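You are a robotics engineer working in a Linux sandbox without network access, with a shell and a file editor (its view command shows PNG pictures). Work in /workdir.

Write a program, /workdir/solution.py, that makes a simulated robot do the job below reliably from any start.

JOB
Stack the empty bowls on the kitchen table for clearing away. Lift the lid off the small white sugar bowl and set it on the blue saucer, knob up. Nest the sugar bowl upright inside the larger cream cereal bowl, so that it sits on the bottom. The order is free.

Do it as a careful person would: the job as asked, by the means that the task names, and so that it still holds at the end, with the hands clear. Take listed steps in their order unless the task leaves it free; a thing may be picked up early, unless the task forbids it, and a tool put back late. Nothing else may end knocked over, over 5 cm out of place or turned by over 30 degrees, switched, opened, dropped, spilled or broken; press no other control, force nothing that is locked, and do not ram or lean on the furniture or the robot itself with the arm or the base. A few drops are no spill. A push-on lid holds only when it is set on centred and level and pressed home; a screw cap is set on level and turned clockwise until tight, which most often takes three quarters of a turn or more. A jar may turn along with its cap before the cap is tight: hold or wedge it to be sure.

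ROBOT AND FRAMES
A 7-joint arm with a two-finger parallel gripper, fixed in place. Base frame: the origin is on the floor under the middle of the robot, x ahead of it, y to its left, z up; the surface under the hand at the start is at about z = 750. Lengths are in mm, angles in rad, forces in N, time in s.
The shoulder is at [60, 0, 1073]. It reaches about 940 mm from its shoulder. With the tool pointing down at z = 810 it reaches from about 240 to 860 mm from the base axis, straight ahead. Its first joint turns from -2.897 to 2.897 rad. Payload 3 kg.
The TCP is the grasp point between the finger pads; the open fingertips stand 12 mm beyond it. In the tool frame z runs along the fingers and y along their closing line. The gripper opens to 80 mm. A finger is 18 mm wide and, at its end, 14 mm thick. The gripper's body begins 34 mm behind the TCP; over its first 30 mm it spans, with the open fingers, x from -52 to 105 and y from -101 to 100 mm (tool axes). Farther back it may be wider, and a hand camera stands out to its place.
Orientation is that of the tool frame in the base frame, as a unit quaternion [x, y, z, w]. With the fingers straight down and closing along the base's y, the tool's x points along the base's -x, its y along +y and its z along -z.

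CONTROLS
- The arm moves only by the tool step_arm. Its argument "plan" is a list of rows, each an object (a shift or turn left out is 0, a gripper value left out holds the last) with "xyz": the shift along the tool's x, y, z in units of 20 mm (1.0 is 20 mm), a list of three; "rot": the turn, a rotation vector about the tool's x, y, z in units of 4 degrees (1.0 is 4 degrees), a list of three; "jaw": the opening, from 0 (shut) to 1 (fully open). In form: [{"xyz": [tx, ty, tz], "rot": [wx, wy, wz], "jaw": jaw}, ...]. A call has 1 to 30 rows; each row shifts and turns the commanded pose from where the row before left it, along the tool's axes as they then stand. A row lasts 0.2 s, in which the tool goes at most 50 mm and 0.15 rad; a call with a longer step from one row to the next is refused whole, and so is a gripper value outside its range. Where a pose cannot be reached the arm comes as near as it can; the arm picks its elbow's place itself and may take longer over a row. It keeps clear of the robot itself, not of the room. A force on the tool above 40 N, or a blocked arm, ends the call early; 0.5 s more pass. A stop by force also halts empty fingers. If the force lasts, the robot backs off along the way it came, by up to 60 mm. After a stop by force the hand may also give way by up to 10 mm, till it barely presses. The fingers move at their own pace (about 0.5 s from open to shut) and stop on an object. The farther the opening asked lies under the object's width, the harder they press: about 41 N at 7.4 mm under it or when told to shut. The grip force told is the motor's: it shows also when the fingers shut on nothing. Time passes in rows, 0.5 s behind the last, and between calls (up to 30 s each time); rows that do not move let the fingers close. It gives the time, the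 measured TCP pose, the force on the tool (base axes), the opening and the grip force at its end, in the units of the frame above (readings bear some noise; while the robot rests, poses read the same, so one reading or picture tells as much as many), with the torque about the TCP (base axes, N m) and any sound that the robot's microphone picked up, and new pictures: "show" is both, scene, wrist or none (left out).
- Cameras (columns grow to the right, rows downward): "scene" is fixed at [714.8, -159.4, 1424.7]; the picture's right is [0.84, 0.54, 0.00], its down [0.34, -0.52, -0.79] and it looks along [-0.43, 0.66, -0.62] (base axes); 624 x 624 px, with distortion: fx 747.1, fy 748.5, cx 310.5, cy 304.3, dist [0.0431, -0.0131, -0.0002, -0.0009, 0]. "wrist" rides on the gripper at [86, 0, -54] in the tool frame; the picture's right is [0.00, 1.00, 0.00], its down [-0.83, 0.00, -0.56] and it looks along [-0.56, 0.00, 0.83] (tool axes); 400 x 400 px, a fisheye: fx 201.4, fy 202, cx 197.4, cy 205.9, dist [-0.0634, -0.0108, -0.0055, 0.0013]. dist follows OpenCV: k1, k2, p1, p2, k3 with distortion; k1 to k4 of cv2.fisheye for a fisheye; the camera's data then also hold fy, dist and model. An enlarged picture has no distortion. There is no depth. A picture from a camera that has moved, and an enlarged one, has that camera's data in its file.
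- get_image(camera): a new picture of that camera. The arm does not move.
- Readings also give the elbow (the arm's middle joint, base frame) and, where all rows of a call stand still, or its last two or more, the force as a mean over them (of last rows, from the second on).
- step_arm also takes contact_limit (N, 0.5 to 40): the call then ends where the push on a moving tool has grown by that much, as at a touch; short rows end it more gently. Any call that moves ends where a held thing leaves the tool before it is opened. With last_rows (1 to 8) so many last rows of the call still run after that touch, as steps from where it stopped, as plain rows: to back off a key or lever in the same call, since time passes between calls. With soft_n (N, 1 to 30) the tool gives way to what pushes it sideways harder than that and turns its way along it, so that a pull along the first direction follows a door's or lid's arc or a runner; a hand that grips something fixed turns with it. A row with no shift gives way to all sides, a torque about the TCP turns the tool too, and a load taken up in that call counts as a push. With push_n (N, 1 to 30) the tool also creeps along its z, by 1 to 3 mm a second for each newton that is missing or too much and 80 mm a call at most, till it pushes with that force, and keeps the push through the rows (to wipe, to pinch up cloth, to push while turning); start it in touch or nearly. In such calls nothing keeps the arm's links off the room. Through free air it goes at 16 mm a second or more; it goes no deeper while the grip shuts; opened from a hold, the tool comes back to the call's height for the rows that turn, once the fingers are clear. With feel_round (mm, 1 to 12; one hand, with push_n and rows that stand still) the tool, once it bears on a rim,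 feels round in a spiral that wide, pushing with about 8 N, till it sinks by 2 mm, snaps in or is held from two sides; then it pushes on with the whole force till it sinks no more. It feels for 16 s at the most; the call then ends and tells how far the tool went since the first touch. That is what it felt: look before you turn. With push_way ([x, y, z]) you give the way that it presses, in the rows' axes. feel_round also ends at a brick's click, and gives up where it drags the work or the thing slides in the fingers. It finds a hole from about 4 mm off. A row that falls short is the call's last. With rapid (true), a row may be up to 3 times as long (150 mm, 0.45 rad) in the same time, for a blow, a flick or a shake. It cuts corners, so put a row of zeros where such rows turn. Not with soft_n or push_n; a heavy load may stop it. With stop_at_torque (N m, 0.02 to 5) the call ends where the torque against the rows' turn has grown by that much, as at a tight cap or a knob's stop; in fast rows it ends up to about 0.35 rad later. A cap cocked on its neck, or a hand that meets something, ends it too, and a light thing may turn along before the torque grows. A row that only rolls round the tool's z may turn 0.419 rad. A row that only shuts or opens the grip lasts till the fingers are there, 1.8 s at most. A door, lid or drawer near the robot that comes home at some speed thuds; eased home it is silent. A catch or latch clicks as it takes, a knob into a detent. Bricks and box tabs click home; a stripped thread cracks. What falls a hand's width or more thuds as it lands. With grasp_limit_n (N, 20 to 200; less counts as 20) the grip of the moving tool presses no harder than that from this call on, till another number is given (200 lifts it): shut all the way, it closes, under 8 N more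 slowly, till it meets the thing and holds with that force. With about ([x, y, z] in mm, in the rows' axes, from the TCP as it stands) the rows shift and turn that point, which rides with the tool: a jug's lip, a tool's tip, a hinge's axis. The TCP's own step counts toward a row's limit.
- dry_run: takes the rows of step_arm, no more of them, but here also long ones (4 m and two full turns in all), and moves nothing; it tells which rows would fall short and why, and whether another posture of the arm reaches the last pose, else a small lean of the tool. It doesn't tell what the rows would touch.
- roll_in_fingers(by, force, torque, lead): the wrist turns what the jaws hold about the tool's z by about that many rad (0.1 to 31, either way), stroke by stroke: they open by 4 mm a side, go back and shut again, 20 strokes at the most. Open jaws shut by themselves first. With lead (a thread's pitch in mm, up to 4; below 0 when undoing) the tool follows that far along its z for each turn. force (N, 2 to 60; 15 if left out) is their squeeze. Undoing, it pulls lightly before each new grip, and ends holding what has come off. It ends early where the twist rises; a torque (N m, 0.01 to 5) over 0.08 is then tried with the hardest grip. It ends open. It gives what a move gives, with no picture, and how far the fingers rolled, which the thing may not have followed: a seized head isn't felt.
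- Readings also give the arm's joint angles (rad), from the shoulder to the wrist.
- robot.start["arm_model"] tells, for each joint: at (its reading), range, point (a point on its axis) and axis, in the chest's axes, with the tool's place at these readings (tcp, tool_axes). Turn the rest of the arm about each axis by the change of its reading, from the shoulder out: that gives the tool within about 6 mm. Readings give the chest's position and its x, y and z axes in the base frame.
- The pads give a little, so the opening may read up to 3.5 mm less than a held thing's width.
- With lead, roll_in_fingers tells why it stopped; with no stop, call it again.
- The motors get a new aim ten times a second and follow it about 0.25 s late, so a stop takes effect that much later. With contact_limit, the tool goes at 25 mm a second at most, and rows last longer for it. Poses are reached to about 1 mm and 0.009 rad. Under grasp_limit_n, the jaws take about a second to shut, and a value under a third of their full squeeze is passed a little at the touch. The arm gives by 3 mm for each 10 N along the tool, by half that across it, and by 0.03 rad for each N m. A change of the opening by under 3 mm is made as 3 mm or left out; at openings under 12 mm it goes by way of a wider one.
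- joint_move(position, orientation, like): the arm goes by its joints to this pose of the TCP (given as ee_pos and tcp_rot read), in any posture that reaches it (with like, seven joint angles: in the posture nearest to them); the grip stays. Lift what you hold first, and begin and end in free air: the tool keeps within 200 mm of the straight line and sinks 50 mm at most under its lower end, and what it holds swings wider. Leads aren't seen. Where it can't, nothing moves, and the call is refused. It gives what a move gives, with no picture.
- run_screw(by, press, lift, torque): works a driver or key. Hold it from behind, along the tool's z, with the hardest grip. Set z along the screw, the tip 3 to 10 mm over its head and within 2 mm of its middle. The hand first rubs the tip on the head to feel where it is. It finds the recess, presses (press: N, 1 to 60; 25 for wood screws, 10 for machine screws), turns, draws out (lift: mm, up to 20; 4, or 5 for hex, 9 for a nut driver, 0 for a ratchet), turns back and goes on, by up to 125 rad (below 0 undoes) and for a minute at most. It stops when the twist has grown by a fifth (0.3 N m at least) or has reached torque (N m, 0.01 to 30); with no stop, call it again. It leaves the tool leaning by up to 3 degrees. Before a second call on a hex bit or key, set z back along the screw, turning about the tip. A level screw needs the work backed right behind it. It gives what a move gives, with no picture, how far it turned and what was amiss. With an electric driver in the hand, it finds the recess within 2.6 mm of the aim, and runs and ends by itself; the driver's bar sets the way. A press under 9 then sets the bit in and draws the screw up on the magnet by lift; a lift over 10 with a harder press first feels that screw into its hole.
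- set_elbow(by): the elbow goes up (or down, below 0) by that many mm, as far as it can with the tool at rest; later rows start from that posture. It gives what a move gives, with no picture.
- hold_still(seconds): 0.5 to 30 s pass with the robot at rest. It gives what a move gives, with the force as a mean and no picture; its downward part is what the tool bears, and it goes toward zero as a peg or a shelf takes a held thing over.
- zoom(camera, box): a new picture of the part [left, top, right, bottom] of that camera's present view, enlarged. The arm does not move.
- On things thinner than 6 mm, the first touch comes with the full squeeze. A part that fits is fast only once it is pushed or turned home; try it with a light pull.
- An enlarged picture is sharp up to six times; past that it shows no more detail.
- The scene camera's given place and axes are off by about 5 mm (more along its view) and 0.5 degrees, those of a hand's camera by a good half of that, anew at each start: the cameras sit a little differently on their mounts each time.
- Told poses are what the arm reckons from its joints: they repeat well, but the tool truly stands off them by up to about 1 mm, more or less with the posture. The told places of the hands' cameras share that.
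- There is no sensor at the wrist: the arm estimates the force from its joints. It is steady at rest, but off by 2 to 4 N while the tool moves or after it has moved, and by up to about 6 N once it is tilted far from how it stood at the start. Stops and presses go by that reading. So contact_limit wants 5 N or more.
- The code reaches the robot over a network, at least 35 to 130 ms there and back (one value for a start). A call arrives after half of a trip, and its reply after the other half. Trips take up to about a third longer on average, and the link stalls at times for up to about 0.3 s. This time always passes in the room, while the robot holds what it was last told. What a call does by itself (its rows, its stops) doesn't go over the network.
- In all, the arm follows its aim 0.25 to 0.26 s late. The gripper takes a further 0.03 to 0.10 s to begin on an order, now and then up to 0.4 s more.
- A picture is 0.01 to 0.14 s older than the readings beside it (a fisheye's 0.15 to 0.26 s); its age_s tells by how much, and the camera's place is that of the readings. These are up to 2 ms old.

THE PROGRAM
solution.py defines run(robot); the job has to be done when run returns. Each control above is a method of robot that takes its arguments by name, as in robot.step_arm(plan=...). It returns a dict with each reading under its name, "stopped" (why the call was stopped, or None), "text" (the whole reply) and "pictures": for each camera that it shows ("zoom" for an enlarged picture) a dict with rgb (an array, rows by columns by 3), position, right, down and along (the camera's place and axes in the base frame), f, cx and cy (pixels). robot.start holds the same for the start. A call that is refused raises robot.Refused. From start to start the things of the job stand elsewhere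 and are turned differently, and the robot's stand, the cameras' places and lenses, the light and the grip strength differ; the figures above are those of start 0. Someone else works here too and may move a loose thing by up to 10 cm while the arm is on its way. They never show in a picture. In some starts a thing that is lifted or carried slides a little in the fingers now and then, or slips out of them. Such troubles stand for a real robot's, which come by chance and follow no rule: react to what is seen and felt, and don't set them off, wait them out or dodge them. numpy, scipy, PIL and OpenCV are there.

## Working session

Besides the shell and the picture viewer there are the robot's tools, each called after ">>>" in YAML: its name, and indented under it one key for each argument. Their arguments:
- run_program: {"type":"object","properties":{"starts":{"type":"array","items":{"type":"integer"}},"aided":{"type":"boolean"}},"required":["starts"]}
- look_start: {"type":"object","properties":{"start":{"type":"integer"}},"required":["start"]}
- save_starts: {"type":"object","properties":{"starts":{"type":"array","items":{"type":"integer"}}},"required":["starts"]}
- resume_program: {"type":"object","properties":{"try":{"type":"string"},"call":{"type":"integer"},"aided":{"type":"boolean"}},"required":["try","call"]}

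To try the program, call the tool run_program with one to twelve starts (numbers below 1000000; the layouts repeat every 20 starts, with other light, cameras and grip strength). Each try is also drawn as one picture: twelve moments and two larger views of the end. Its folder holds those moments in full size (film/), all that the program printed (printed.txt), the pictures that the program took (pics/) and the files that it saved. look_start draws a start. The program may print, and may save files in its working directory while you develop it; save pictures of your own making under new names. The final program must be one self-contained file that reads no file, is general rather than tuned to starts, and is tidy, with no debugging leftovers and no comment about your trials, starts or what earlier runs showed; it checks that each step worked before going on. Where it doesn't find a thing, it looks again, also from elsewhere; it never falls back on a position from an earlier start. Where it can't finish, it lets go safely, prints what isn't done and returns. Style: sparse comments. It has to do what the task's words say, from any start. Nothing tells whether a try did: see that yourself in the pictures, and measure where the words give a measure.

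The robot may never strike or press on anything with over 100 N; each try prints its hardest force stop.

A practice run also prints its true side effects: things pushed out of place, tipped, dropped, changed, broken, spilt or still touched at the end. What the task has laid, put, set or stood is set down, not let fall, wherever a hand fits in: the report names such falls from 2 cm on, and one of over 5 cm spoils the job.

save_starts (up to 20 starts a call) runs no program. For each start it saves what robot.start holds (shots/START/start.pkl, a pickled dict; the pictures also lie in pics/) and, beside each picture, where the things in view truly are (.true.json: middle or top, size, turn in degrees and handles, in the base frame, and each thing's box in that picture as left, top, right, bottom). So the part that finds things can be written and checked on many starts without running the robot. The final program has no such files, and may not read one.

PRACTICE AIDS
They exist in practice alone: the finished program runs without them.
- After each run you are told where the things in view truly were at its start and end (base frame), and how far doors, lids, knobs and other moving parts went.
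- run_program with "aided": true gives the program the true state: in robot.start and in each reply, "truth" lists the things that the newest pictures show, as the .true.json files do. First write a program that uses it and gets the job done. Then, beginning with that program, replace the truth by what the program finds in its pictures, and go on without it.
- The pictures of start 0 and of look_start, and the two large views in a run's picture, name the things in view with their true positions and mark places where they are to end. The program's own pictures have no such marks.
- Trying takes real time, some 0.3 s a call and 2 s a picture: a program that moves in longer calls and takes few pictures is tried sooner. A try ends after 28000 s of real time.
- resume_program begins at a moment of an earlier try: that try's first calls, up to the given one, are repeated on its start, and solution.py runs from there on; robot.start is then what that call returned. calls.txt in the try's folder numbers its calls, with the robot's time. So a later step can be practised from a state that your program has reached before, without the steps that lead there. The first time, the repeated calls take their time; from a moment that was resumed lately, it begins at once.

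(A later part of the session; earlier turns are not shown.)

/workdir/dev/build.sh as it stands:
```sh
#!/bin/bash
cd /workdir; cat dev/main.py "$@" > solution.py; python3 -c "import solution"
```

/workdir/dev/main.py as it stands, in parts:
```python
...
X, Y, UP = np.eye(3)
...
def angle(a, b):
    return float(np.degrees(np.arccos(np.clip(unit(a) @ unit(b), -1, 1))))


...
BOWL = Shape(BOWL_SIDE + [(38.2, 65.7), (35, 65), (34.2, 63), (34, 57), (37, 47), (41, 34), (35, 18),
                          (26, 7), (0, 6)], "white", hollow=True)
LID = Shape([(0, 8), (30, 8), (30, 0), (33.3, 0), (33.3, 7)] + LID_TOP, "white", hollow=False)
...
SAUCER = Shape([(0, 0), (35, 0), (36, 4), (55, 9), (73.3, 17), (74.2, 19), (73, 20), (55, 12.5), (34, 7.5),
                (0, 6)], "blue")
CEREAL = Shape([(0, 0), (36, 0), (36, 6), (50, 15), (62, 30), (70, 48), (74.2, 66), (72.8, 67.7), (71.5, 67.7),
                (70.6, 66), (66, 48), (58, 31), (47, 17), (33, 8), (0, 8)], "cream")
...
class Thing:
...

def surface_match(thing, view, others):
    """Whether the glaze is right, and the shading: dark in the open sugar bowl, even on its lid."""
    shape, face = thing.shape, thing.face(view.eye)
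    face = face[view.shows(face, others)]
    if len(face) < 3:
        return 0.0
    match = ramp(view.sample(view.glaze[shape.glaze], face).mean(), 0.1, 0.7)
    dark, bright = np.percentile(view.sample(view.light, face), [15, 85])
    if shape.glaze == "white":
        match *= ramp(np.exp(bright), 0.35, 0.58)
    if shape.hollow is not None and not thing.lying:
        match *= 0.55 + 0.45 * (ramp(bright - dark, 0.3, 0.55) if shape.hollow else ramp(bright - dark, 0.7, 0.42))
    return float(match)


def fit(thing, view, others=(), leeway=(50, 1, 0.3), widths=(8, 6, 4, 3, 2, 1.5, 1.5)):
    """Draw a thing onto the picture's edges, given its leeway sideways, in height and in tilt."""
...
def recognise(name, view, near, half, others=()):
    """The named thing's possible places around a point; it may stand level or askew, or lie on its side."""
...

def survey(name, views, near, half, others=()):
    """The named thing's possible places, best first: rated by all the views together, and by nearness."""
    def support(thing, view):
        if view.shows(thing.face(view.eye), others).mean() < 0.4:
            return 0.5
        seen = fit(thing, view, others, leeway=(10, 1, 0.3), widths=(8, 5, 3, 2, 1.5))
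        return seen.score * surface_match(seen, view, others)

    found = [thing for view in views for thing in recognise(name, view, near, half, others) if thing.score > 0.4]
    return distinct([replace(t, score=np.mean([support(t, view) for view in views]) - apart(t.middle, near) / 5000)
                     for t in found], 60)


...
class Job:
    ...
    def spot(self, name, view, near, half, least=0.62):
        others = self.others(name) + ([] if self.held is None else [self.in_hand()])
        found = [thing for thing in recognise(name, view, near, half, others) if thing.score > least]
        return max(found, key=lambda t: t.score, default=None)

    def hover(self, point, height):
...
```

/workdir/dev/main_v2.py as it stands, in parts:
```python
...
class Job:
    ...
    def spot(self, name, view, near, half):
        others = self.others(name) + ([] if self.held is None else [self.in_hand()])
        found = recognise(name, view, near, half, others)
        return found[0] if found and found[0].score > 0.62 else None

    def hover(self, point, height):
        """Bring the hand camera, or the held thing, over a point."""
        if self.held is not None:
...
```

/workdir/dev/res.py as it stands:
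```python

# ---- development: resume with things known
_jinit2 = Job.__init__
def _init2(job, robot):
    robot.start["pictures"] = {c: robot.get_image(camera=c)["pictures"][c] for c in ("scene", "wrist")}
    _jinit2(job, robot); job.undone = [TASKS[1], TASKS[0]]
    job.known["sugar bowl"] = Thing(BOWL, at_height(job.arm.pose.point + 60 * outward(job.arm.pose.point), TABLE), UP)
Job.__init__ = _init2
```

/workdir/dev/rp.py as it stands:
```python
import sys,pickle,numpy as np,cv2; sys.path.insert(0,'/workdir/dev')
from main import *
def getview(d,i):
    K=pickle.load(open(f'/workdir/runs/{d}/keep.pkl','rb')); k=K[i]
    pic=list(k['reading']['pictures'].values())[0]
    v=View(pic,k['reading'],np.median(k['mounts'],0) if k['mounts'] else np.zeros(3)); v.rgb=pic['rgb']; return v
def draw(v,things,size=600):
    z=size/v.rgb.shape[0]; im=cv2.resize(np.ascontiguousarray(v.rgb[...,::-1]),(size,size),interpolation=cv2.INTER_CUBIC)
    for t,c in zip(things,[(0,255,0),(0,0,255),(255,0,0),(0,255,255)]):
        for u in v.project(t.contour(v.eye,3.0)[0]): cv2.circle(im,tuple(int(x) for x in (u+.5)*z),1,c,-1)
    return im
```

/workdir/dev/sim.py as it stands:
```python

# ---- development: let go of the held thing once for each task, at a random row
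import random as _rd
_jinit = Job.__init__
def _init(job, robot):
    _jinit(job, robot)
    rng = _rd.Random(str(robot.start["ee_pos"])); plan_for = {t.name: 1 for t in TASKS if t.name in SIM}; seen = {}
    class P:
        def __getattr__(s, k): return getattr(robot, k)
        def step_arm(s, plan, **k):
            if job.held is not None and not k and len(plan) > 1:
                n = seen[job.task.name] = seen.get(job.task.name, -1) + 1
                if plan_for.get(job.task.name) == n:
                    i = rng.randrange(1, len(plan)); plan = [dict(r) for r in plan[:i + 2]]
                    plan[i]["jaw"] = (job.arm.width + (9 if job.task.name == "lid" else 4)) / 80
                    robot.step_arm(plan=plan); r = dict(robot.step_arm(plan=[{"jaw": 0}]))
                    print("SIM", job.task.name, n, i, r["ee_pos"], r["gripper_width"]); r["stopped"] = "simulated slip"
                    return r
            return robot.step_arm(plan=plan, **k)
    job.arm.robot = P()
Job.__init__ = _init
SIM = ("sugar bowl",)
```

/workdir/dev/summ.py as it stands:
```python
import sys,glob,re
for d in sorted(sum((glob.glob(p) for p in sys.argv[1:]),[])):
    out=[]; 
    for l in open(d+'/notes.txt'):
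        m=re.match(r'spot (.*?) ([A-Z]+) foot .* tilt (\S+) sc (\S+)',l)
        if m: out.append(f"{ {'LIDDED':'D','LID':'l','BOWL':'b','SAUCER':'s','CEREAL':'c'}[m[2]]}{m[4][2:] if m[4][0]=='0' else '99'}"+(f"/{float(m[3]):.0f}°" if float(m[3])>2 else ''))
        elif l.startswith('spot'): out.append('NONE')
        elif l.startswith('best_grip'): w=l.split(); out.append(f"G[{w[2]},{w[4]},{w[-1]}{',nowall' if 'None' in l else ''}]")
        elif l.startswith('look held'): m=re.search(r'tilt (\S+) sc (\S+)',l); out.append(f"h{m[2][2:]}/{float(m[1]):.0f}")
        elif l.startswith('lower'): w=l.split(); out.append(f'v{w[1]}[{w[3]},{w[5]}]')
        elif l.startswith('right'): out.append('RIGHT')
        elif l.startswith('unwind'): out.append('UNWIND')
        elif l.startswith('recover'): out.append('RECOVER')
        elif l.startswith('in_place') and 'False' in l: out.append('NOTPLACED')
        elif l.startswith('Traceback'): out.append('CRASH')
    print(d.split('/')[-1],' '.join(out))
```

```bash
cd /workdir && cat > /tmp/l5.py <<'E'
import sys; sys.path.insert(0,'/workdir/dev')
from rp import *
d='025_start1009'; oth=[Thing(SAUCER,np.array([529,-303,750.]),UP),Thing(CEREAL,np.array([306,-235,750.]),UP),Thing(LID,np.array([520,-299,756.]),UP)]
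ax=np.array([np.sin(.54)*np.cos(2.55),np.sin(.54)*np.sin(2.55),np.cos(.54)]); t=Thing(BOWL,np.array([448,-243,792.])-ax*32.85,ax)
ims=[]
for i in (17,20,25,30):
    v=getview(d,i); u=fit(t,v,oth,(50,20,15)); u2=fit(t,v,oth,(8,5,6)); f=max(recognise('sugar bowl',v,t.middle,150,oth),key=lambda t:t.score)
    print(i,[(round(x.score,2),round(surface_match(x,v,oth),2),(x.middle-t.middle).round(),round(angle(x.axis,t.axis))) for x in (u,u2,f)])
    ims.append(draw(v,[u2],400))
cv2.imwrite('/tmp/m.png',np.vstack([np.hstack(ims[:2]),np.hstack(ims[2:])]))
E
python3 /tmp/l5.py
```

```text
17 [(0.85, 1.0, array([-1.,  1.,  5.]), 5), (0.85, 1.0, array([-1.,  1.,  5.]), 5), (0.79, 1.0, array([ 2., -2., -4.]), 11)]
20 [(0.89, 0.93, array([ 0.,  1., -0.]), 1), (0.89, 0.93, array([ 0.,  1., -0.]), 1), (0.59, 1.0, array([11.,  4.,  4.]), 125)]
25 [(0.84, 1.0, array([ 2.,  1., -2.]), 7), (0.85, 1.0, array([ 2.,  1., -2.]), 7), (0.76, 1.0, array([ 3.,  0., -3.]), 7)]
30 [(0.89, 0.58, array([-0.,  0.,  0.]), 1), (0.89, 0.59, array([-0.,  0.,  0.]), 1), (0.56, 1.0, array([4., 4., 3.]), 47)]
```

View /tmp/m.png

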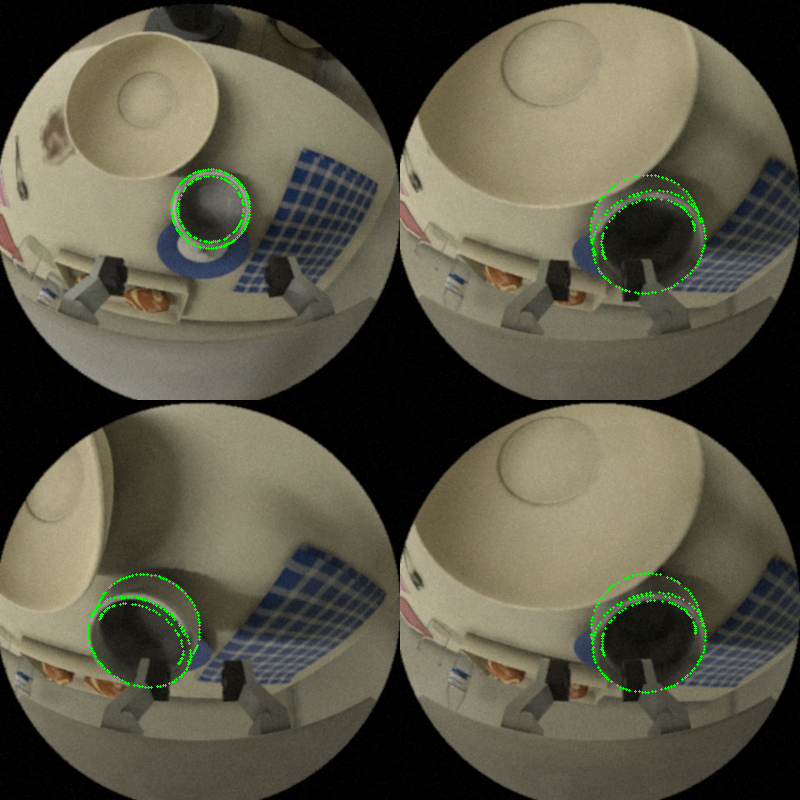

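```bash
cd /workdir && python3 - <<'E'
s=open('dev/main.py').read()
def rep(a,b,n=1):
    global s
    assert s.count(a)==n,(a,s.count(a))
    s=s.replace(a,b)
rep("def surface_match(thing, view, others):","def surface_match(thing, view, others, shadowed=False):")
rep('''    if shape.glaze == "white":
''','''    if shape.glaze == "white" and not shadowed:
''')
rep('''def survey(name''','''def track(thing, view, others):
    """A thing near its last pose; the hand's shadow may lie on it."""
    seen = fit(thing, view, others, leeway=(20, 10, 8))
    return replace(seen, score=0.93 * seen.score * surface_match(seen, view, others, shadowed=True))


def survey(name''')
rep('''        found = [thing for thing in recognise(name, view, near, half, others) if thing.score > least]
        return max(found, key=lambda t: t.score, default=None)
''','''        found = recognise(name, view, near, half, others)
        if name in self.known and self.known[name].shape.glaze == "white":
            found.append(track(self.known[name], view, others))
        return max((t for t in found if t.score > least), key=lambda t: t.score, default=None)
''')
open('dev/main.py','w').write(s)
m=open('dev/sim.py').read().replace('SIM = ("sugar bowl",)','SIM = ("lid", "sugar bowl")').replace("{t.name: 1 for","{t.name: rng.choice([1, 1, 1, 2]) for"); open('dev/sim.py','w').write(m)
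E
dev/build.sh dev/wrap.py dev/res.py; t=$(grep 'simulated slip' runs/025_start1009/notes.txt | tail -1 | sed 's/.* t \([0-9.]*\) .*/\1/'); grep -A3 " $t s" runs/025_start1009/calls.txt
```

```text
40 64.8 s step_arm
41 65.6 s step_arm
42 67.0 s step_arm
43 68.4 s step_arm
```

>>> resume_program:
  try: "025_start1009"
  call: 42

```text
start 1009: the program ran to its end; ended at 175 s after 63 calls; force stops 0; side effects: none; picture: runs/026_start1009/film.png
truly, at the start (base frame, mm): sugar bowl lid middle [757.0, -360.0, 826.0], turned -105.0 degrees; saucer middle [530.0, -304.0, 760.0], turned -135.0 degrees; sugar bowl middle [757.0, -360.0, 782.0], turned -105.0 degrees; cereal bowl top [306.0, -235.0, 758.0], turned 32.0 degrees; cereal bowl middle [306.0, -235.0, 784.0], turned 32.0 degrees
truly, at the end (base frame, mm): sugar bowl lid middle [530.0, -302.0, 774.0], turned -112.0 degrees; saucer middle [529.0, -303.0, 760.0], turned -135.0 degrees; sugar bowl middle [307.0, -235.0, 790.0], turned -140.0 degrees; cereal bowl top [306.0, -235.0, 758.0], turned 32.0 degrees; cereal bowl middle [306.0, -235.0, 784.0], turned 32.0 degrees; teaspoon middle [198.0, -509.0, 757.0], turned -45.0 degrees; bread roll middle [599.0, -496.0, 776.0]; bread tray middle [553.0, -546.0, 770.0], turned -135.0 degrees; bread roll middle [503.0, -591.0, 778.0]; tea towel middle [657.0, -131.0, 753.0], its own corners [[619.0, 68.0, 751.0], [617.0, 63.0, 753.0], [623.0, 59.0, 754.0], [626.0, 56.0, 756.0]], 26% lying open
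```

```bash
cd /workdir && python3 dev/summ.py 'runs/026*'; dev/build.sh dev/wrap.py
```

```text
026_start1009 c98 c98 b87/24° b82/31° G[3,17,8.1,nowall] b83/30° G[17,22,10.3,nowall] b82/31° h83/29 h97/1 c86 h97/0 v-0.4[0,18] UNWIND c92 b99 s99 s97 l92 l91 G[0,0,0.0] l95 h93/0 h87/1 s98 h97/1 v-0.5[0,1] s99 l93 c89 b99
```

>>> run_program:
  starts: [100,101,102,103,104,105,106,107,108,109,110,111]

```text
start 100: the program ran to its end; ended at 87 s after 51 calls; force stops 0; side effects: none; picture: runs/027_start100/film.png
truly, at the start (base frame, mm): sugar bowl lid middle [431.0, 686.0, 826.0], turned -15.0 degrees; saucer middle [379.0, 434.0, 760.0], turned 71.0 degrees; sugar bowl middle [431.0, 686.0, 782.0], turned -15.0 degrees; cereal bowl top [540.0, 281.0, 758.0], turned 127.0 degrees; tea towel middle [202.0, 586.0, 753.0], its own corners [[3.0, 549.0, 751.0], [8.0, 547.0, 753.0], [12.0, 552.0, 754.0], [15.0, 555.0, 756.0]], 26% lying open
truly, at the end (base frame, mm): sugar bowl lid middle [380.0, 436.0, 774.0], turned -25.0 degrees; saucer middle [379.0, 434.0, 760.0], turned 71.0 degrees; sugar bowl middle [539.0, 283.0, 790.0], turned -44.0 degrees; cereal bowl top [540.0, 281.0, 758.0], turned 127.0 degrees; cereal bowl middle [540.0, 281.0, 784.0], turned 127.0 degrees; tea towel middle [202.0, 586.0, 753.0], its own corners [[3.0, 549.0, 751.0], [8.0, 547.0, 753.0], [12.0, 552.0, 754.0], [15.0, 555.0, 756.0]], 26% lying open; bread roll middle [567.0, 528.0, 776.0]; bread tray middle [617.0, 482.0, 770.0], turned -45.0 degrees; bread roll middle [661.0, 433.0, 778.0]; teaspoon middle [580.0, 127.0, 757.0], turned 45.0 degrees

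start 101: the program ran to its end; ended at 169 s after 91 calls; force stops 0; side effects: none; picture: runs/027_start101/film.png
truly, at the start (base frame, mm): sugar bowl lid middle [840.0, 280.0, 826.0], turned -60.0 degrees; saucer middle [569.0, 147.0, 760.0], turned 44.0 degrees; sugar bowl middle [840.0, 280.0, 782.0], turned -60.0 degrees; cereal bowl top [558.0, -89.0, 758.0], turned -168.0 degrees; cereal bowl middle [558.0, -89.0, 784.0], turned -168.0 degrees; teaspoon middle [550.0, -220.0, 757.0], turned 0.0 degrees; lid middle [900.0, -220.0, 960.0], turned -90.0 degrees; tumbler middle [767.0, -250.0, 796.0], turned -90.0 degrees
truly, at the end (base frame, mm): sugar bowl lid middle [570.0, 147.0, 774.0], turned -59.0 degrees; saucer middle [569.0, 147.0, 760.0], turned 44.0 degrees; sugar bowl middle [560.0, -87.0, 790.0], turned -27.0 degrees; cereal bowl middle [558.0, -89.0, 784.0], turned -168.0 degrees; tea towel middle [607.0, 372.0, 753.0], its own corners [[440.0, 486.0, 751.0], [442.0, 481.0, 753.0], [449.0, 482.0, 754.0], [453.0, 482.0, 756.0]], 26% lying open; bread roll middle [825.0, 61.0, 776.0]; bread tray middle [827.0, -7.0, 770.0], turned -90.0 degrees; teaspoon middle [550.0, -220.0, 757.0], turned 0.0 degrees; bread roll middle [823.0, -73.0, 778.0]
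sugar bowl: stopped in row 4: the held thing left the tool; the commanded pose is now the measured one
sugar bowl: stopped in row 6: the held thing left the tool; the commanded pose is now the measured one

start 102: the program ran to its end; ended at 95 s after 52 calls; force stops 0; side effects: none; picture: runs/027_start102/film.png
truly, at the start (base frame, mm): sugar bowl lid middle [431.0, 686.0, 826.0], turned -15.0 degrees; saucer middle [284.0, 338.0, 760.0], turned 32.0 degrees; sugar bowl middle [431.0, 686.0, 782.0], turned -15.0 degrees; cereal bowl top [509.0, 243.0, 758.0], turned -24.0 degrees; tea towel middle [202.0, 586.0, 753.0], its own corners [[3.0, 549.0, 751.0], [8.0, 547.0, 753.0], [12.0, 552.0, 754.0], [15.0, 555.0, 756.0]], 26% lying open
truly, at the end (base frame, mm): sugar bowl lid middle [284.0, 339.0, 774.0], turned -15.0 degrees; saucer middle [284.0, 338.0, 760.0], turned 32.0 degrees; sugar bowl middle [509.0, 245.0, 790.0], turned -54.0 degrees; cereal bowl top [509.0, 243.0, 758.0], turned -24.0 degrees; cereal bowl middle [509.0, 243.0, 784.0], turned -24.0 degrees; tea towel middle [202.0, 586.0, 753.0], its own corners [[3.0, 549.0, 751.0], [8.0, 547.0, 753.0], [12.0, 552.0, 754.0], [15.0, 555.0, 756.0]], 26% lying open; bread roll middle [567.0, 528.0, 776.0]; bread tray middle [617.0, 482.0, 770.0], turned -45.0 degrees; teaspoon middle [580.0, 127.0, 757.0], turned 45.0 degrees; bread roll middle [661.0, 433.0, 778.0]

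start 103: the program ran to its end; ended at 90 s after 51 calls; force stops 0; side effects: none; picture: runs/027_start103/film.png
truly, at the start (base frame, mm): sugar bowl lid middle [740.0, 230.0, 826.0], turned -60.0 degrees; saucer middle [540.0, 110.0, 760.0], turned -90.0 degrees; sugar bowl middle [740.0, 230.0, 782.0], turned -60.0 degrees; cereal bowl top [386.0, -98.0, 758.0], turned -106.0 degrees; cereal bowl middle [386.0, -98.0, 784.0], turned -106.0 degrees; teaspoon middle [450.0, -270.0, 757.0], turned 0.0 degrees; lid middle [800.0, -270.0, 960.0], turned -90.0 degrees; bread roll middle [723.0, -112.0, 778.0]; bread tray middle [727.0, -45.0, 770.0], turned -90.0 degrees; bread roll middle [724.0, 23.0, 776.0]; tumbler middle [667.0, -300.0, 796.0], turned -90.0 degrees; water bottle middle [800.0, -270.0, 856.0], turned -90.0 degrees
truly, at the end (base frame, mm): sugar bowl lid middle [540.0, 109.0, 774.0], turned -60.0 degrees; saucer middle [540.0, 110.0, 760.0], turned -90.0 degrees; sugar bowl middle [386.0, -98.0, 790.0], turned -102.0 degrees; cereal bowl top [386.0, -98.0, 758.0], turned -106.0 degrees; cereal bowl middle [386.0, -98.0, 784.0], turned -106.0 degrees; tea towel middle [507.0, 322.0, 753.0], its own corners [[340.0, 436.0, 751.0], [342.0, 431.0, 753.0], [349.0, 432.0, 754.0], [353.0, 432.0, 756.0]], 26% lying open; bread roll middle [724.0, 23.0, 776.0]; bread tray middle [727.0, -45.0, 770.0], turned -90.0 degrees; bread roll middle [723.0, -112.0, 778.0]; teaspoon middle [450.0, -270.0, 757.0], turned 0.0 degrees

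start 104: the program ran to its end; ended at 96 s after 52 calls; force stops 0; side effects: none; picture: runs/027_start104/film.png
truly, at the start (base frame, mm): sugar bowl lid middle [431.0, 686.0, 826.0], turned -15.0 degrees; saucer middle [365.0, 426.0, 760.0], turned 4.0 degrees; sugar bowl middle [431.0, 686.0, 782.0], turned -15.0 degrees; cereal bowl top [414.0, 115.0, 758.0], turned 46.0 degrees; cereal bowl middle [414.0, 115.0, 784.0], turned 46.0 degrees; teaspoon middle [580.0, 127.0, 757.0], turned 45.0 degrees; dish cloth middle [735.0, -73.0, 751.0], its own corners [[513.0, -71.0, 751.0], [725.0, -286.0, 751.0], [946.0, -77.0, 751.0], [733.0, 138.0, 751.0]], 100% lying open
truly, at the end (base frame, mm): sugar bowl lid middle [365.0, 425.0, 774.0], turned -25.0 degrees; saucer middle [365.0, 426.0, 760.0], turned 4.0 degrees; sugar bowl middle [414.0, 115.0, 790.0], turned -65.0 degrees; cereal bowl top [414.0, 115.0, 758.0], turned 46.0 degrees; cereal bowl middle [414.0, 115.0, 784.0], turned 46.0 degrees; tea towel middle [202.0, 586.0, 753.0], its own corners [[3.0, 549.0, 751.0], [8.0, 547.0, 753.0], [12.0, 552.0, 754.0], [15.0, 555.0, 756.0]], 26% lying open; bread roll middle [567.0, 528.0, 776.0]; bread tray middle [617.0, 482.0, 770.0], turned -45.0 degrees; bread roll middle [661.0, 433.0, 778.0]; teaspoon middle [580.0, 127.0, 757.0], turned 45.0 degrees

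start 105: the program ran to its end; ended at 93 s after 51 calls; force stops 0; side effects: none; picture: runs/027_start105/film.png
truly, at the start (base frame, mm): sugar bowl lid middle [396.0, 721.0, 826.0], turned -15.0 degrees; saucer middle [339.0, 495.0, 760.0], turned -45.0 degrees; sugar bowl middle [396.0, 721.0, 782.0], turned -15.0 degrees; cereal bowl top [358.0, 238.0, 758.0], turned 5.0 degrees; tea towel middle [166.0, 621.0, 753.0], its own corners [[-33.0, 584.0, 751.0], [-28.0, 582.0, 753.0], [-24.0, 587.0, 754.0], [-21.0, 591.0, 756.0]], 26% lying open
truly, at the end (base frame, mm): sugar bowl lid middle [341.0, 496.0, 774.0], turned -15.0 degrees; saucer middle [339.0, 495.0, 760.0], turned -45.0 degrees; sugar bowl middle [359.0, 240.0, 790.0], turned -44.0 degrees; cereal bowl top [358.0, 238.0, 758.0], turned 5.0 degrees; cereal bowl middle [358.0, 238.0, 784.0], turned 5.0 degrees; tea towel middle [166.0, 621.0, 753.0], its own corners [[-33.0, 584.0, 751.0], [-28.0, 582.0, 753.0], [-24.0, 587.0, 754.0], [-21.0, 591.0, 756.0]], 26% lying open; bread roll middle [531.0, 564.0, 776.0]; bread tray middle [581.0, 518.0, 770.0], turned -45.0 degrees; bread roll middle [626.0, 468.0, 778.0]; teaspoon middle [544.0, 163.0, 757.0], turned 45.0 degrees

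start 106: the program ran to its end; ended at 99 s after 52 calls; force stops 0; side effects: none; picture: runs/027_start106/film.png
truly, at the start (base frame, mm): sugar bowl lid middle [431.0, 686.0, 826.0], turned -15.0 degrees; saucer middle [355.0, 460.0, 760.0], turned -43.0 degrees; sugar bowl middle [431.0, 686.0, 782.0], turned -15.0 degrees; cereal bowl top [339.0, 196.0, 758.0], turned -155.0 degrees; tea towel middle [202.0, 586.0, 753.0], its own corners [[3.0, 549.0, 751.0], [8.0, 547.0, 753.0], [12.0, 552.0, 754.0], [15.0, 555.0, 756.0]], 26% lying open
truly, at the end (base frame, mm): sugar bowl lid middle [355.0, 459.0, 774.0], turned -15.0 degrees; saucer middle [355.0, 460.0, 760.0], turned -43.0 degrees; sugar bowl middle [339.0, 197.0, 790.0], turned -56.0 degrees; cereal bowl top [339.0, 196.0, 758.0], turned -155.0 degrees; cereal bowl middle [339.0, 196.0, 784.0], turned -155.0 degrees; tea towel middle [202.0, 586.0, 753.0], its own corners [[3.0, 549.0, 751.0], [8.0, 547.0, 753.0], [12.0, 552.0, 754.0], [15.0, 555.0, 756.0]], 26% lying open; bread roll middle [567.0, 528.0, 776.0]; bread tray middle [617.0, 482.0, 770.0], turned -45.0 degrees; bread roll middle [661.0, 433.0, 778.0]; teaspoon middle [580.0, 127.0, 757.0], turned 45.0 degrees

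start 107: the program ran to its end; ended at 91 s after 51 calls; force stops 0; side effects: none; picture: runs/027_start107/film.png
truly, at the start (base frame, mm): sugar bowl lid middle [360.0, 757.0, 826.0], turned -15.0 degrees; saucer middle [242.0, 479.0, 760.0], turned 143.0 degrees; sugar bowl middle [360.0, 757.0, 782.0], turned -15.0 degrees; cereal bowl top [344.0, 272.0, 758.0], turned -161.0 degrees; cereal bowl middle [344.0, 272.0, 784.0], turned -161.0 degrees; teaspoon middle [509.0, 198.0, 757.0], turned 45.0 degrees; dish cloth middle [664.0, -2.0, 751.0], its own corners [[442.0, 0.0, 751.0], [654.0, -215.0, 751.0], [875.0, -6.0, 751.0], [663.0, 209.0, 751.0]], 100% lying open; tumbler middle [684.0, 330.0, 796.0], turned -45.0 degrees
truly, at the end (base frame, mm): sugar bowl lid middle [243.0, 478.0, 774.0], turned -14.0 degrees; saucer middle [242.0, 479.0, 760.0], turned 143.0 degrees; sugar bowl middle [344.0, 275.0, 790.0], turned -112.0 degrees; cereal bowl middle [344.0, 272.0, 784.0], turned -161.0 degrees; tea towel middle [131.0, 657.0, 753.0], its own corners [[-68.0, 619.0, 751.0], [-63.0, 617.0, 753.0], [-59.0, 623.0, 754.0], [-56.0, 626.0, 756.0]], 26% lying open; bread roll middle [496.0, 599.0, 776.0]; bread tray middle [546.0, 553.0, 770.0], turned -45.0 degrees; teaspoon middle [509.0, 198.0, 757.0], turned 45.0 degrees; bread roll middle [590.0, 503.0, 778.0]

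start 108: the program ran to its end; ended at 94 s after 51 calls; force stops 0; side effects: none; picture: runs/027_start108/film.png
truly, at the start (base frame, mm): sugar bowl lid middle [740.0, 280.0, 826.0], turned -60.0 degrees; saucer middle [428.0, 170.0, 760.0], turned -94.0 degrees; sugar bowl middle [740.0, 280.0, 782.0], turned -60.0 degrees; cereal bowl top [518.0, -23.0, 758.0], turned 168.0 degrees; tea towel middle [507.0, 372.0, 753.0], its own corners [[340.0, 486.0, 751.0], [342.0, 481.0, 753.0], [349.0, 482.0, 754.0], [353.0, 482.0, 756.0]], 26% lying open; cereal bowl middle [518.0, -23.0, 784.0], turned 168.0 degrees
truly, at the end (base frame, mm): sugar bowl lid middle [429.0, 170.0, 774.0], turned -59.0 degrees; saucer middle [428.0, 170.0, 760.0], turned -93.0 degrees; sugar bowl middle [519.0, -22.0, 790.0], turned -93.0 degrees; cereal bowl middle [518.0, -23.0, 784.0], turned 168.0 degrees; tea towel middle [507.0, 372.0, 753.0], its own corners [[340.0, 486.0, 751.0], [342.0, 481.0, 753.0], [349.0, 482.0, 754.0], [353.0, 482.0, 756.0]], 26% lying open; bread roll middle [724.0, 73.0, 776.0]; bread tray middle [727.0, 5.0, 770.0], turned -90.0 degrees; bread roll middle [723.0, -62.0, 778.0]

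start 109: the program ran to its end; ended at 94 s after 53 calls; force stops 0; side effects: none; picture: runs/027_start109/film.png
truly, at the start (base frame, mm): sugar bowl lid middle [757.0, -361.0, 826.0], turned -105.0 degrees; saucer middle [530.0, -304.0, 760.0], turned -135.0 degrees; sugar bowl middle [757.0, -361.0, 782.0], turned -105.0 degrees; cereal bowl top [305.0, -235.0, 758.0], turned 32.0 degrees; cereal bowl middle [305.0, -235.0, 784.0], turned 32.0 degrees; bread roll middle [599.0, -496.0, 776.0]; teaspoon middle [198.0, -509.0, 757.0], turned -45.0 degrees; bread tray middle [553.0, -546.0, 770.0], turned -135.0 degrees; bread roll middle [503.0, -591.0, 778.0]; tea towel middle [657.0, -131.0, 753.0], its own corners [[619.0, 68.0, 751.0], [617.0, 63.0, 753.0], [623.0, 59.0, 754.0], [626.0, 56.0, 756.0]], 26% lying open
truly, at the end (base frame, mm): sugar bowl lid middle [530.0, -303.0, 774.0], turned -105.0 degrees; saucer middle [530.0, -304.0, 760.0], turned -135.0 degrees; sugar bowl middle [307.0, -235.0, 790.0], turned -125.0 degrees; cereal bowl top [305.0, -235.0, 758.0], turned 32.0 degrees; cereal bowl middle [305.0, -235.0, 784.0], turned 32.0 degrees; tea towel middle [657.0, -131.0, 753.0], its own corners [[619.0, 68.0, 751.0], [617.0, 63.0, 753.0], [623.0, 59.0, 754.0], [626.0, 56.0, 756.0]], 26% lying open; bread roll middle [599.0, -496.0, 776.0]; bread tray middle [553.0, -546.0, 770.0], turned -135.0 degrees; bread roll middle [503.0, -591.0, 778.0]; teaspoon middle [198.0, -509.0, 757.0], turned -45.0 degrees

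start 110: the program ran to its end; ended at 91 s after 51 calls; force stops 0; side effects: none; picture: runs/027_start110/film.png
truly, at the start (base frame, mm): sugar bowl lid middle [396.0, 721.0, 826.0], turned -15.0 degrees; saucer middle [339.0, 495.0, 760.0], turned -45.0 degrees; sugar bowl middle [396.0, 721.0, 782.0], turned -15.0 degrees; cereal bowl top [438.0, 309.0, 758.0], turned 74.0 degrees; cereal bowl middle [438.0, 309.0, 784.0], turned 74.0 degrees; bread roll middle [532.0, 564.0, 776.0]; tea towel middle [166.0, 621.0, 753.0], its own corners [[-32.0, 584.0, 751.0], [-28.0, 582.0, 753.0], [-24.0, 587.0, 754.0], [-20.0, 591.0, 756.0]], 26% lying open; bread tray middle [581.0, 518.0, 770.0], turned -45.0 degrees; bread roll middle [626.0, 468.0, 778.0]
truly, at the end (base frame, mm): sugar bowl lid middle [339.0, 495.0, 774.0], turned -14.0 degrees; saucer middle [339.0, 495.0, 760.0], turned -45.0 degrees; sugar bowl middle [437.0, 311.0, 790.0], turned -44.0 degrees; cereal bowl middle [438.0, 309.0, 784.0], turned 74.0 degrees; tea towel middle [166.0, 621.0, 753.0], its own corners [[-32.0, 584.0, 751.0], [-28.0, 582.0, 753.0], [-24.0, 587.0, 754.0], [-20.0, 591.0, 756.0]], 26% lying open; bread roll middle [532.0, 564.0, 776.0]; bread tray middle [581.0, 518.0, 770.0], turned -45.0 degrees; bread roll middle [626.0, 468.0, 778.0]; teaspoon middle [544.0, 163.0, 757.0], turned 45.0 degrees

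start 111: the program ran to its end; ended at 95 s after 51 calls; force stops 0; side effects: none; picture: runs/027_start111/film.png
truly, at the start (base frame, mm): sugar bowl lid middle [790.0, 230.0, 826.0], turned -60.0 degrees; saucer middle [501.0, 81.0, 760.0], turned 88.0 degrees; sugar bowl middle [790.0, 230.0, 782.0], turned -60.0 degrees; cereal bowl top [367.0, -120.0, 758.0], turned 71.0 degrees; cereal bowl middle [367.0, -120.0, 784.0], turned 71.0 degrees
truly, at the end (base frame, mm): sugar bowl lid middle [501.0, 80.0, 774.0], turned -69.0 degrees; saucer middle [501.0, 81.0, 760.0], turned 88.0 degrees; sugar bowl middle [370.0, -120.0, 790.0], turned -101.0 degrees; cereal bowl top [367.0, -120.0, 758.0], turned 71.0 degrees; cereal bowl middle [367.0, -120.0, 784.0], turned 71.0 degrees; tea towel middle [557.0, 322.0, 753.0], its own corners [[390.0, 436.0, 751.0], [392.0, 431.0, 753.0], [399.0, 432.0, 754.0], [403.0, 432.0, 756.0]], 26% lying open; bread roll middle [774.0, 23.0, 776.0]; bread tray middle [777.0, -45.0, 770.0], turned -90.0 degrees; bread roll middle [773.0, -112.0, 778.0]; teaspoon middle [500.0, -270.0, 757.0], turned 0.0 degrees
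```

```bash
cd /workdir; python3 dev/summ.py 'runs/027*' | cut -c1-260; sed -n '/^# -* job/,$p' dev/main.py
```

```text
027_start100 s99 s99 D89 D90 G[0,0,0.0] l94 h94/1 h91/1 s99 h96/1 v1.1[2,2] s99 l89 c98 c96 b94 G[3,9,3.3] b93 h90/1 h98/0 c96 h98/1 v0.0[5,9] c89 b98 s99 l90
027_start101 s99 s99 l92 l87 G[0,12,4.0] D89 h92/0 h89/1 s98 h90/0 v-0.8[4,12] s99 l91 c98 c95 b94 G[10,15,6.0] b93 RECOVER c93 b94 b96 G[11,11,4.7] b95 h86/3 RECOVER c93 b78/99° RIGHT b95 b96 G[3,9,3.5] b96 h95/0 h83/2 c98 h84/1 v-0.8[1,11] c92 b97 s99 l93
027_start102 s99 s99 D92 D90 G[0,0,0.0] D94 h94/1 h94/0 s98 h96/0 v0.2[5,2] s99 l95 c97 c92 b97 G[3,9,3.3] b94 h90/1 h93/0 c98 h96/0 v-0.3[3,10] c92 b98 s99 l94
027_start103 s99 s99 l87 l85 G[0,0,0.0] l91 h94/0 h89/1 s99 h95/0 v-0.2[6,1] s99 l93 c99 c99 b95 G[1,17,5.9] b89 h91/1 h95/3 c93 h96/1 v0.3[2,16] c96 b99 s99 l93
027_start104 s99 s99 D92 D90 G[0,0,0.0] l95 h93/1 h90/1 s98 h93/0 v-0.3[3,2] s99 l91 c99 c99 b96 G[3,9,3.3] b92 h89/1 h91/0 c97 h89/1 v-0.8[1,10] c98 b99 s99 l89
027_start105 s99 s99 D94 D91 G[0,3,1.0] l95 h93/1 h90/1 s97 h97/1 v0.2[5,2] s99 l92 c99 c99 b95 G[3,9,3.5] b93 h91/2 h88/1 c97 h92/1 v0.1[2,11] c98 b99 s99 l93
027_start106 s94 s95 D86 l88 G[0,0,0.0] l91 h94/1 h92/0 s95 h96/0 v0.5[4,1] s94 l91 c98 c99 b95 G[13,10,4.6] b94 h95/1 h92/0 c99 h92/0 v0.5[4,9] c89 b99 s95 l91
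027_start107 s99 s99 D90 D94 G[0,9,3.0] D90 h95/0 h89/1 s97 h90/0 v0.4[1,8] s99 l95 c99 c99 b95 G[4,13,4.6] b94 h88/1 h83/1 c96 h90/1 v-0.7[78,13] c98 b98 s99 l93
027_start108 s99 s99 D87 l93 G[0,0,0.0] l93 h93/1 h85/0 s95 h97/1 v-0.4[3,2] s99 l94 c99 c97 b95 G[3,9,3.3] b95 h92/1 h97/0 c94 h98/2 v1.0[0,9] c94 b99 s98 l94
027_start109 s99 s99 l91 l91 G[0,0,0.0] l94 h96/1 h89/0 s97 h96/0 v-0.3[5,1] s99 l90 c98 c99 b96 G[3,9,3.3] b93 h89/2 h90/1 c92 h92/1 v0.3[2,10] c93 b99 UNWIND s99 l90
027_start110 s99 s99 D90 D91 G[0,3,1.0] l96 h95/1 h94/1 s98 h97/1 v-0.7[5,2] s99 l92 c96 c93 b98 G[3,9,3.5] b94 h90/1 h85/1 c97 h88/1 v-0.5[0,11] c93 b97 s99 l92
027_start111 s99 s99 D89 l89 G[0,0,0.0] l90 h94/1 h92/1 s98 h94/0 v0.9[3,1] s99 l94 c98 c99 b95 G[2,11,3.8] b95 h92/1 h95/1 c97 h95/0 v-0.2[4,11] c90 b99 s99 l94
# --------------------------------------------------------------------- job

@dataclass(frozen=True)
class Task:
    name: str
    shape: Shape
    goal: str
    floor: float       # height of the goal's inner bottom
    carry: float       # height over the table at which it travels
    depth: float       # the grip's depth under the top
    radius: float      # its distance from the axis
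    roll: float        # its slope, in degrees
    opening: float
    widths: tuple      # what the jaws read while they hold it
    tolerance: float


TASKS = (Task("lid", LID, "saucer", 6, 82, 5.5, 0, 0, 48, (11, 23), 14),
         Task("sugar bowl", BOWL, "cereal bowl", 8, 96, 10.7, 38.5, 9, 28, (1.5, 11), 10))


def grips(task, thing):
    """The tool's poses on a thing: for each way to hold it, a list of its turns about the thing's axis."""
    tools = [align(UP, thing.axis) @ turn(UP, twist) @ hand_down(thing.foot) for twist in range(-90, 91, 15)]
    for side in (1, -1) if task.radius else (1,):
        for lean in range(-15, 43, 3):
            yield [Pose(thing.top - task.depth * thing.axis + side * task.radius * tool[:, 1],
                        tool @ turn(X, -side * task.roll) @ turn(Y, -lean)) for tool in tools]


class Job:
    def __init__(self, robot):
        self.arm, self.refused = Arm(robot), robot.Refused
        self.first_views = [self.arm.view(picture) for picture in robot.start["pictures"].values()]
        self.known, self.wall = {}, None
        self.task = self.held = self.origin = None
        self.undone = list(TASKS)

    def run(self):
        """Set each thing down and check it; after any handling, both are checked anew."""
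        tries, placed = dict.fromkeys(TASKS, 0), set()
        while task := next((t for t in self.undone if t in placed or tries[t] < 10), None):
            self.task = task
            try:
                if task in placed:
                    self.check(task)
                    self.undone.remove(task)
                    continue
                tries[task] += 1
                self.undone = [task] + [t for t in TASKS if t is not task]
                self.locate(task.goal)
                if self.pick(task) > 12 and tries[task] < 4:
                    raise Trouble("it has slid in the fingers")
                self.place(task)
                placed.add(task)
            except (Trouble, self.refused) as trouble:
                print(f"{task.name}: {trouble}")
                placed.discard(task)
                self.recover(task)
        self.arm.follow([self.arm.pose.shifted(60 * UP)], 30)

    def others(self, name):
        return [thing for key, thing in self.known.items() if key != name]

    def in_hand(self):
        return self.held.carried_by(self.arm.pose)

    # Finding things

    def look(self):
        """A picture from the hand; it also tells how a held thing now sits in the fingers."""
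        view = self.arm.look()
        if self.held is not None:
            if self.arm.width < 1.5:
                raise Trouble("it slipped out of the fingers")
            thing = fit_held(self.in_hand(), view)
            if thing.score < 0.55:
                raise Trouble("it no longer hangs as it was gripped")
            self.held = thing.seen_from(view.hand)
        return view

    def spot(self, name, view, near, half, least=0.62):
        others = self.others(name) + ([] if self.held is None else [self.in_hand()])
        found = recognise(name, view, near, half, others)
        if name in self.known and self.known[name].shape.glaze == "white":
            found.append(track(self.known[name], view, others))
        return max((t for t in found if t.score > least), key=lambda t: t.score, default=None)

    def hover(self, point, height):
        """Bring the hand camera, or the held thing, over a point."""
        if self.held is not None:
            self.carry(point)
            return
        self.arm.unwind()
        start, route = self.arm.pose.point, []
        reach = np.clip(apart(point, SHOULDER) - 70, 410, 750)
        end = at_height(SHOULDER + reach * outward(point), TABLE + height)
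        if angle(outward(start), outward(end)) > 40:
            bend = SHOULDER + unit(outward(start) + outward(end)) * (apart(start, SHOULDER) + reach) / 2
            route.append(Pose(at_height(bend, max(start[2], end[2])), hand_down(bend)))
        self.arm.move(*route, Pose(end, hand_down(end)), jaw=80)

    def wide_views(self, middle):
        yield self.first_views
        for bearing in (0, 30, -30):
            self.hover(SHOULDER + 500 * turn(UP, bearing) @ outward(middle), 340)
            yield [self.look(), self.arm.look("scene")]

    def guesses(self, name):
        """Places to look at. Unknown ones are checked from high up first, since something tall may stand there."""
        if name in self.known:
            last = self.known[name].middle
            yield last
            if self.held is not None:
                yield last + 70 * outward(last)
                return
        middle = np.mean([thing.foot for thing in self.known.values()] or [self.first_views[0].hand.point], 0)
        for views, least in zip(self.wide_views(middle), (0.78, 0.74, 0.68, 0.62)):
            for guess in [thing for thing in survey(name, views, middle, 750) if thing.score > 0.45][:2]:
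                self.hover(guess.middle, 260)
                thing = self.spot(name, self.look(), guess.middle, 150, least)
                if thing is not None:
                    yield thing.middle

    def cross_check(self, name, near):
        """See a thing from two sides, since one picture doesn't tell which way it lies."""
        views = []
        for side in (-70, 70):
            self.hover(near + side * np.cross(UP, outward(near)), 180)
            views.append(self.look())
        return next((t for t in survey(name, views, near, 100, self.others(name)) if t.score > 0.68), None)

    def locate(self, name):
        for point in self.guesses(name):
            for _ in range(3):
                self.hover(point, 180)
                view = self.look()
                thing = self.spot(name, view, point, 150)
                if thing is not None and (thing.lying or thing.shape is BOWL and thing.score < 0.84):
                    point = thing.middle
                    thing = self.cross_check(name, point)
                if thing is None:
                    break
                if apart(thing.middle, point) < 25:
                    self.known[name] = thing
                    return view
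                point = thing.middle
        raise Trouble(f"the {name} was not found")

    def check(self, task):
        view = self.locate(task.goal)
        goal = self.known[task.goal]
        thing = self.spot(task.name, view, goal.foot, 100)
        if thing is None:
            raise Trouble(f"it is not seen on the {task.goal}")
        self.known[task.name] = thing
        offset = goal.local(thing.foot) - task.floor * UP
        if np.hypot(*offset[:2]) > task.tolerance or abs(offset[2]) > 8 or angle(thing.axis, goal.axis) > 12:
            raise Trouble(f"it does not sit in the middle of the {task.goal}")

    # Taking up

    def best_grip(self, task, thing):
        """The grip that is handiest both for taking the thing up and for setting it down."""
        now, things, goal = self.arm.pose, self.others(task.name), self.known[task.goal]
        target, options = Thing(task.shape, goal.at(task.floor), goal.axis), []
        for takes, sets in zip(grips(task, thing), grips(task, target)):
            later = min(strain(pose, 17, things, target, self.wall) for pose in sets)
            options += [(strain(pose, task.opening, things, thing, self.wall) + later
                         + np.linalg.norm(now.turn_to(pose)) / 25, pose) for pose in takes]
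        return min(options, key=lambda option: option[0])[1]

    def right(self, bowl):
        """Roll a lying bowl onto its foot: fingertips that pass just over an upright bowl catch the raised rim."""
        mouth, tilt = unit(flat(bowl.axis)), angle(bowl.axis, UP)
        ends = [bowl.middle + mouth * offset for offset in (0.7 * tilt + 5, -0.7 * tilt - 25)]
        level = max(TABLE, bowl.middle[2] - BOWL.radius) + BOWL.height + 4
        tools = [turn(UP, twist) @ hand_down(bowl.middle) @ turn(Y, -lean)
                 for twist in range(-90, 91, 30) for lean in (0, 15, 30)]
        strokes = [[Pose(at_height(p, level - (FINGER @ tool[2]).min()), tool) for p in ends] for tool in tools]
        start, end = min(strokes, key=lambda poses: sum(strain(pose, 0, [], wall=self.wall) for pose in poses))
        self.arm.move(start.shifted(45 * UP), jaw=0)
        self.arm.follow([start, end], 5, contact_limit=10)
        self.arm.move(self.arm.pose.shifted(60 * UP))

    def pick(self, task):
        """Grip and lift the thing; tell how far it has slid in the fingers by then."""
        view = self.locate(task.name)
        self.wall = table_edge(view, self.known[task.name].middle) or self.wall
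        if task.shape is BOWL and self.known[task.name].lying:
            self.right(self.known[task.name])
            self.locate(task.name)
        thing = self.known[task.name]
        for _ in range(4):
            if thing.lying:
                raise Trouble("it lies on its side")
            grip = self.best_grip(task, thing)
            way = way_out(grip, thing.axis)
            above = grip.shifted(way * max(45, TABLE + 110 - grip.point[2]))
            self.arm.move(above, jaw=task.opening)
            seen = self.spot(task.name, self.look(), thing.foot, 150)
            if seen is None:
                raise Trouble("it is no longer where it was seen")
            shift, swing = seen.top - thing.top, angle(seen.axis, thing.axis)
            thing = self.known[task.name] = seen
            if np.linalg.norm(shift) < 6 and swing < 10:
                break
        else:
            raise Trouble("it does not keep its place")
        self.arm.move(above.shifted(shift), grip.shifted(shift), step=10, contact_limit=8)
        if np.linalg.norm((seen := fit(thing, self.look())).top - thing.top) > 6 or seen.score < 0.45:
            raise Trouble("it is not between the fingers")
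        self.arm.jaw(0)
        if not task.widths[0] < self.arm.width < task.widths[1]:
            raise Trouble(f"the fingers shut to {self.arm.width} mm")
        self.origin = Thing(task.shape, thing.top - task.shape.height * thing.axis, thing.axis)
        self.held = gripped = self.origin.seen_from(self.arm.pose)
        del self.known[task.name]
        if task.shape is LID and self.origin.foot[2] > TABLE + LID_SEAT - 10:
            self.known["sugar bowl"] = Thing(BOWL, at_height(thing.foot, TABLE), UP)
        self.arm.move(self.arm.pose.shifted(UP * max(30, TABLE + 48 - self.origin.foot[2])), step=12)
        self.look()
        return np.linalg.norm(self.held.foot - gripped.foot)

    # Setting down

    def holding_pose(self, foot, axis=UP):
        """The handiest pose of the tool that holds the thing on that foot and axis."""
        now = self.arm.pose
        level = align(now.tool @ self.held.axis, axis) @ now.tool
        tools = {spin: turn(axis, spin) @ level for spin in range(-120, 121, 10)}
        poses = {spin: Pose(foot - tool @ self.held.foot, tool) for spin, tool in tools.items()}
        things = list(self.known.values())
        return poses[min(poses, key=lambda spin: strain(poses[spin], 17, things, wall=self.wall) + abs(spin) / 25)]

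    def carry(self, point):
        """Carry the thing low and level, first drawing it clear of what stands at the table's back."""
        start, foot = self.in_hand().foot, at_height(point, TABLE + self.task.carry)
        draw = np.clip(min(apart(start, SHOULDER) - apart(foot, SHOULDER), apart(start, foot) - 140), 0, 120)
        clear = at_height(start - draw * outward(start), max(start[2], foot[2]))
        route = [clear, foot] if np.linalg.norm(clear - start) > 5 else [foot]
        self.arm.move(*map(self.holding_pose, route), step=22)

    def lower(self, foot, axis):
        """Lower the thing till it bears; tell how far over that foot it then stands."""
        pose = self.holding_pose(foot, axis)
        self.arm.move(pose.shifted(max(self.in_hand().foot[2] - foot[2], 10) * UP), step=10, contact_limit=8)
        if not self.arm.follow([pose.shifted(-16 * UP)], 3, contact_limit=5.5):
            raise Trouble("nothing bears it")
        if self.arm.width < 1.5:
            raise Trouble("it slipped out of the fingers")
        return self.in_hand().foot[2] - foot[2]

    def place(self, task):
        for _ in range(3):
            self.locate(task.goal)
            goal = self.known[task.goal]
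            foot = goal.at(task.floor)
            pose = self.holding_pose(foot, goal.axis)
            self.arm.move(pose.shifted((TABLE + task.carry - foot[2]) * UP), pose.shifted(28 * UP), step=15)
            seen = fit(goal, self.look(), [self.in_hand()])
            if apart(seen.foot, goal.foot) < 8 and seen.score > 0.55 and self.lower(foot, goal.axis) < 6:
                self.let_go(task)
                return
        raise Trouble(f"it does not go down on the {task.goal}")

    def let_go(self, task):
        if self.held is not None:
            self.known[task.name], self.held = self.in_hand(), None
        if self.arm.reading["finger_force"] > 5:
            self.arm.jaw(self.arm.width + 11)
        pose = self.arm.pose
        clear = pose.shifted(30 * way_out(pose, UP))
        self.arm.follow([clear, Pose(at_height(clear.point, max(clear.point[2], TABLE + 130)), pose.tool)], 12)

    def recover(self, task):
        """Put back what is still held, then open and draw the hand up."""
        if self.held is not None and self.arm.width > 1.5:
            try:
                if apart(self.in_hand().foot, self.origin.foot) > 40:
                    self.carry(self.origin.foot)
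                self.lower(self.origin.foot, self.origin.axis)
            except (Trouble, self.refused):
                if self.arm.width > 1.5:
                    drop = self.in_hand().foot[2] - TABLE + 10
                    self.arm.follow([self.arm.pose.shifted(-drop * UP)], 4, contact_limit=6)
        self.let_go(task)


def run(robot):
    job = Job(robot)
    try:
        job.run()
    except (Trouble, robot.Refused) as trouble:
        print(f"Stopped: {trouble}")
    for task in job.undone:
        print(f"Not done: the {task.name} is not set on the bottom of the {task.goal}.")
```

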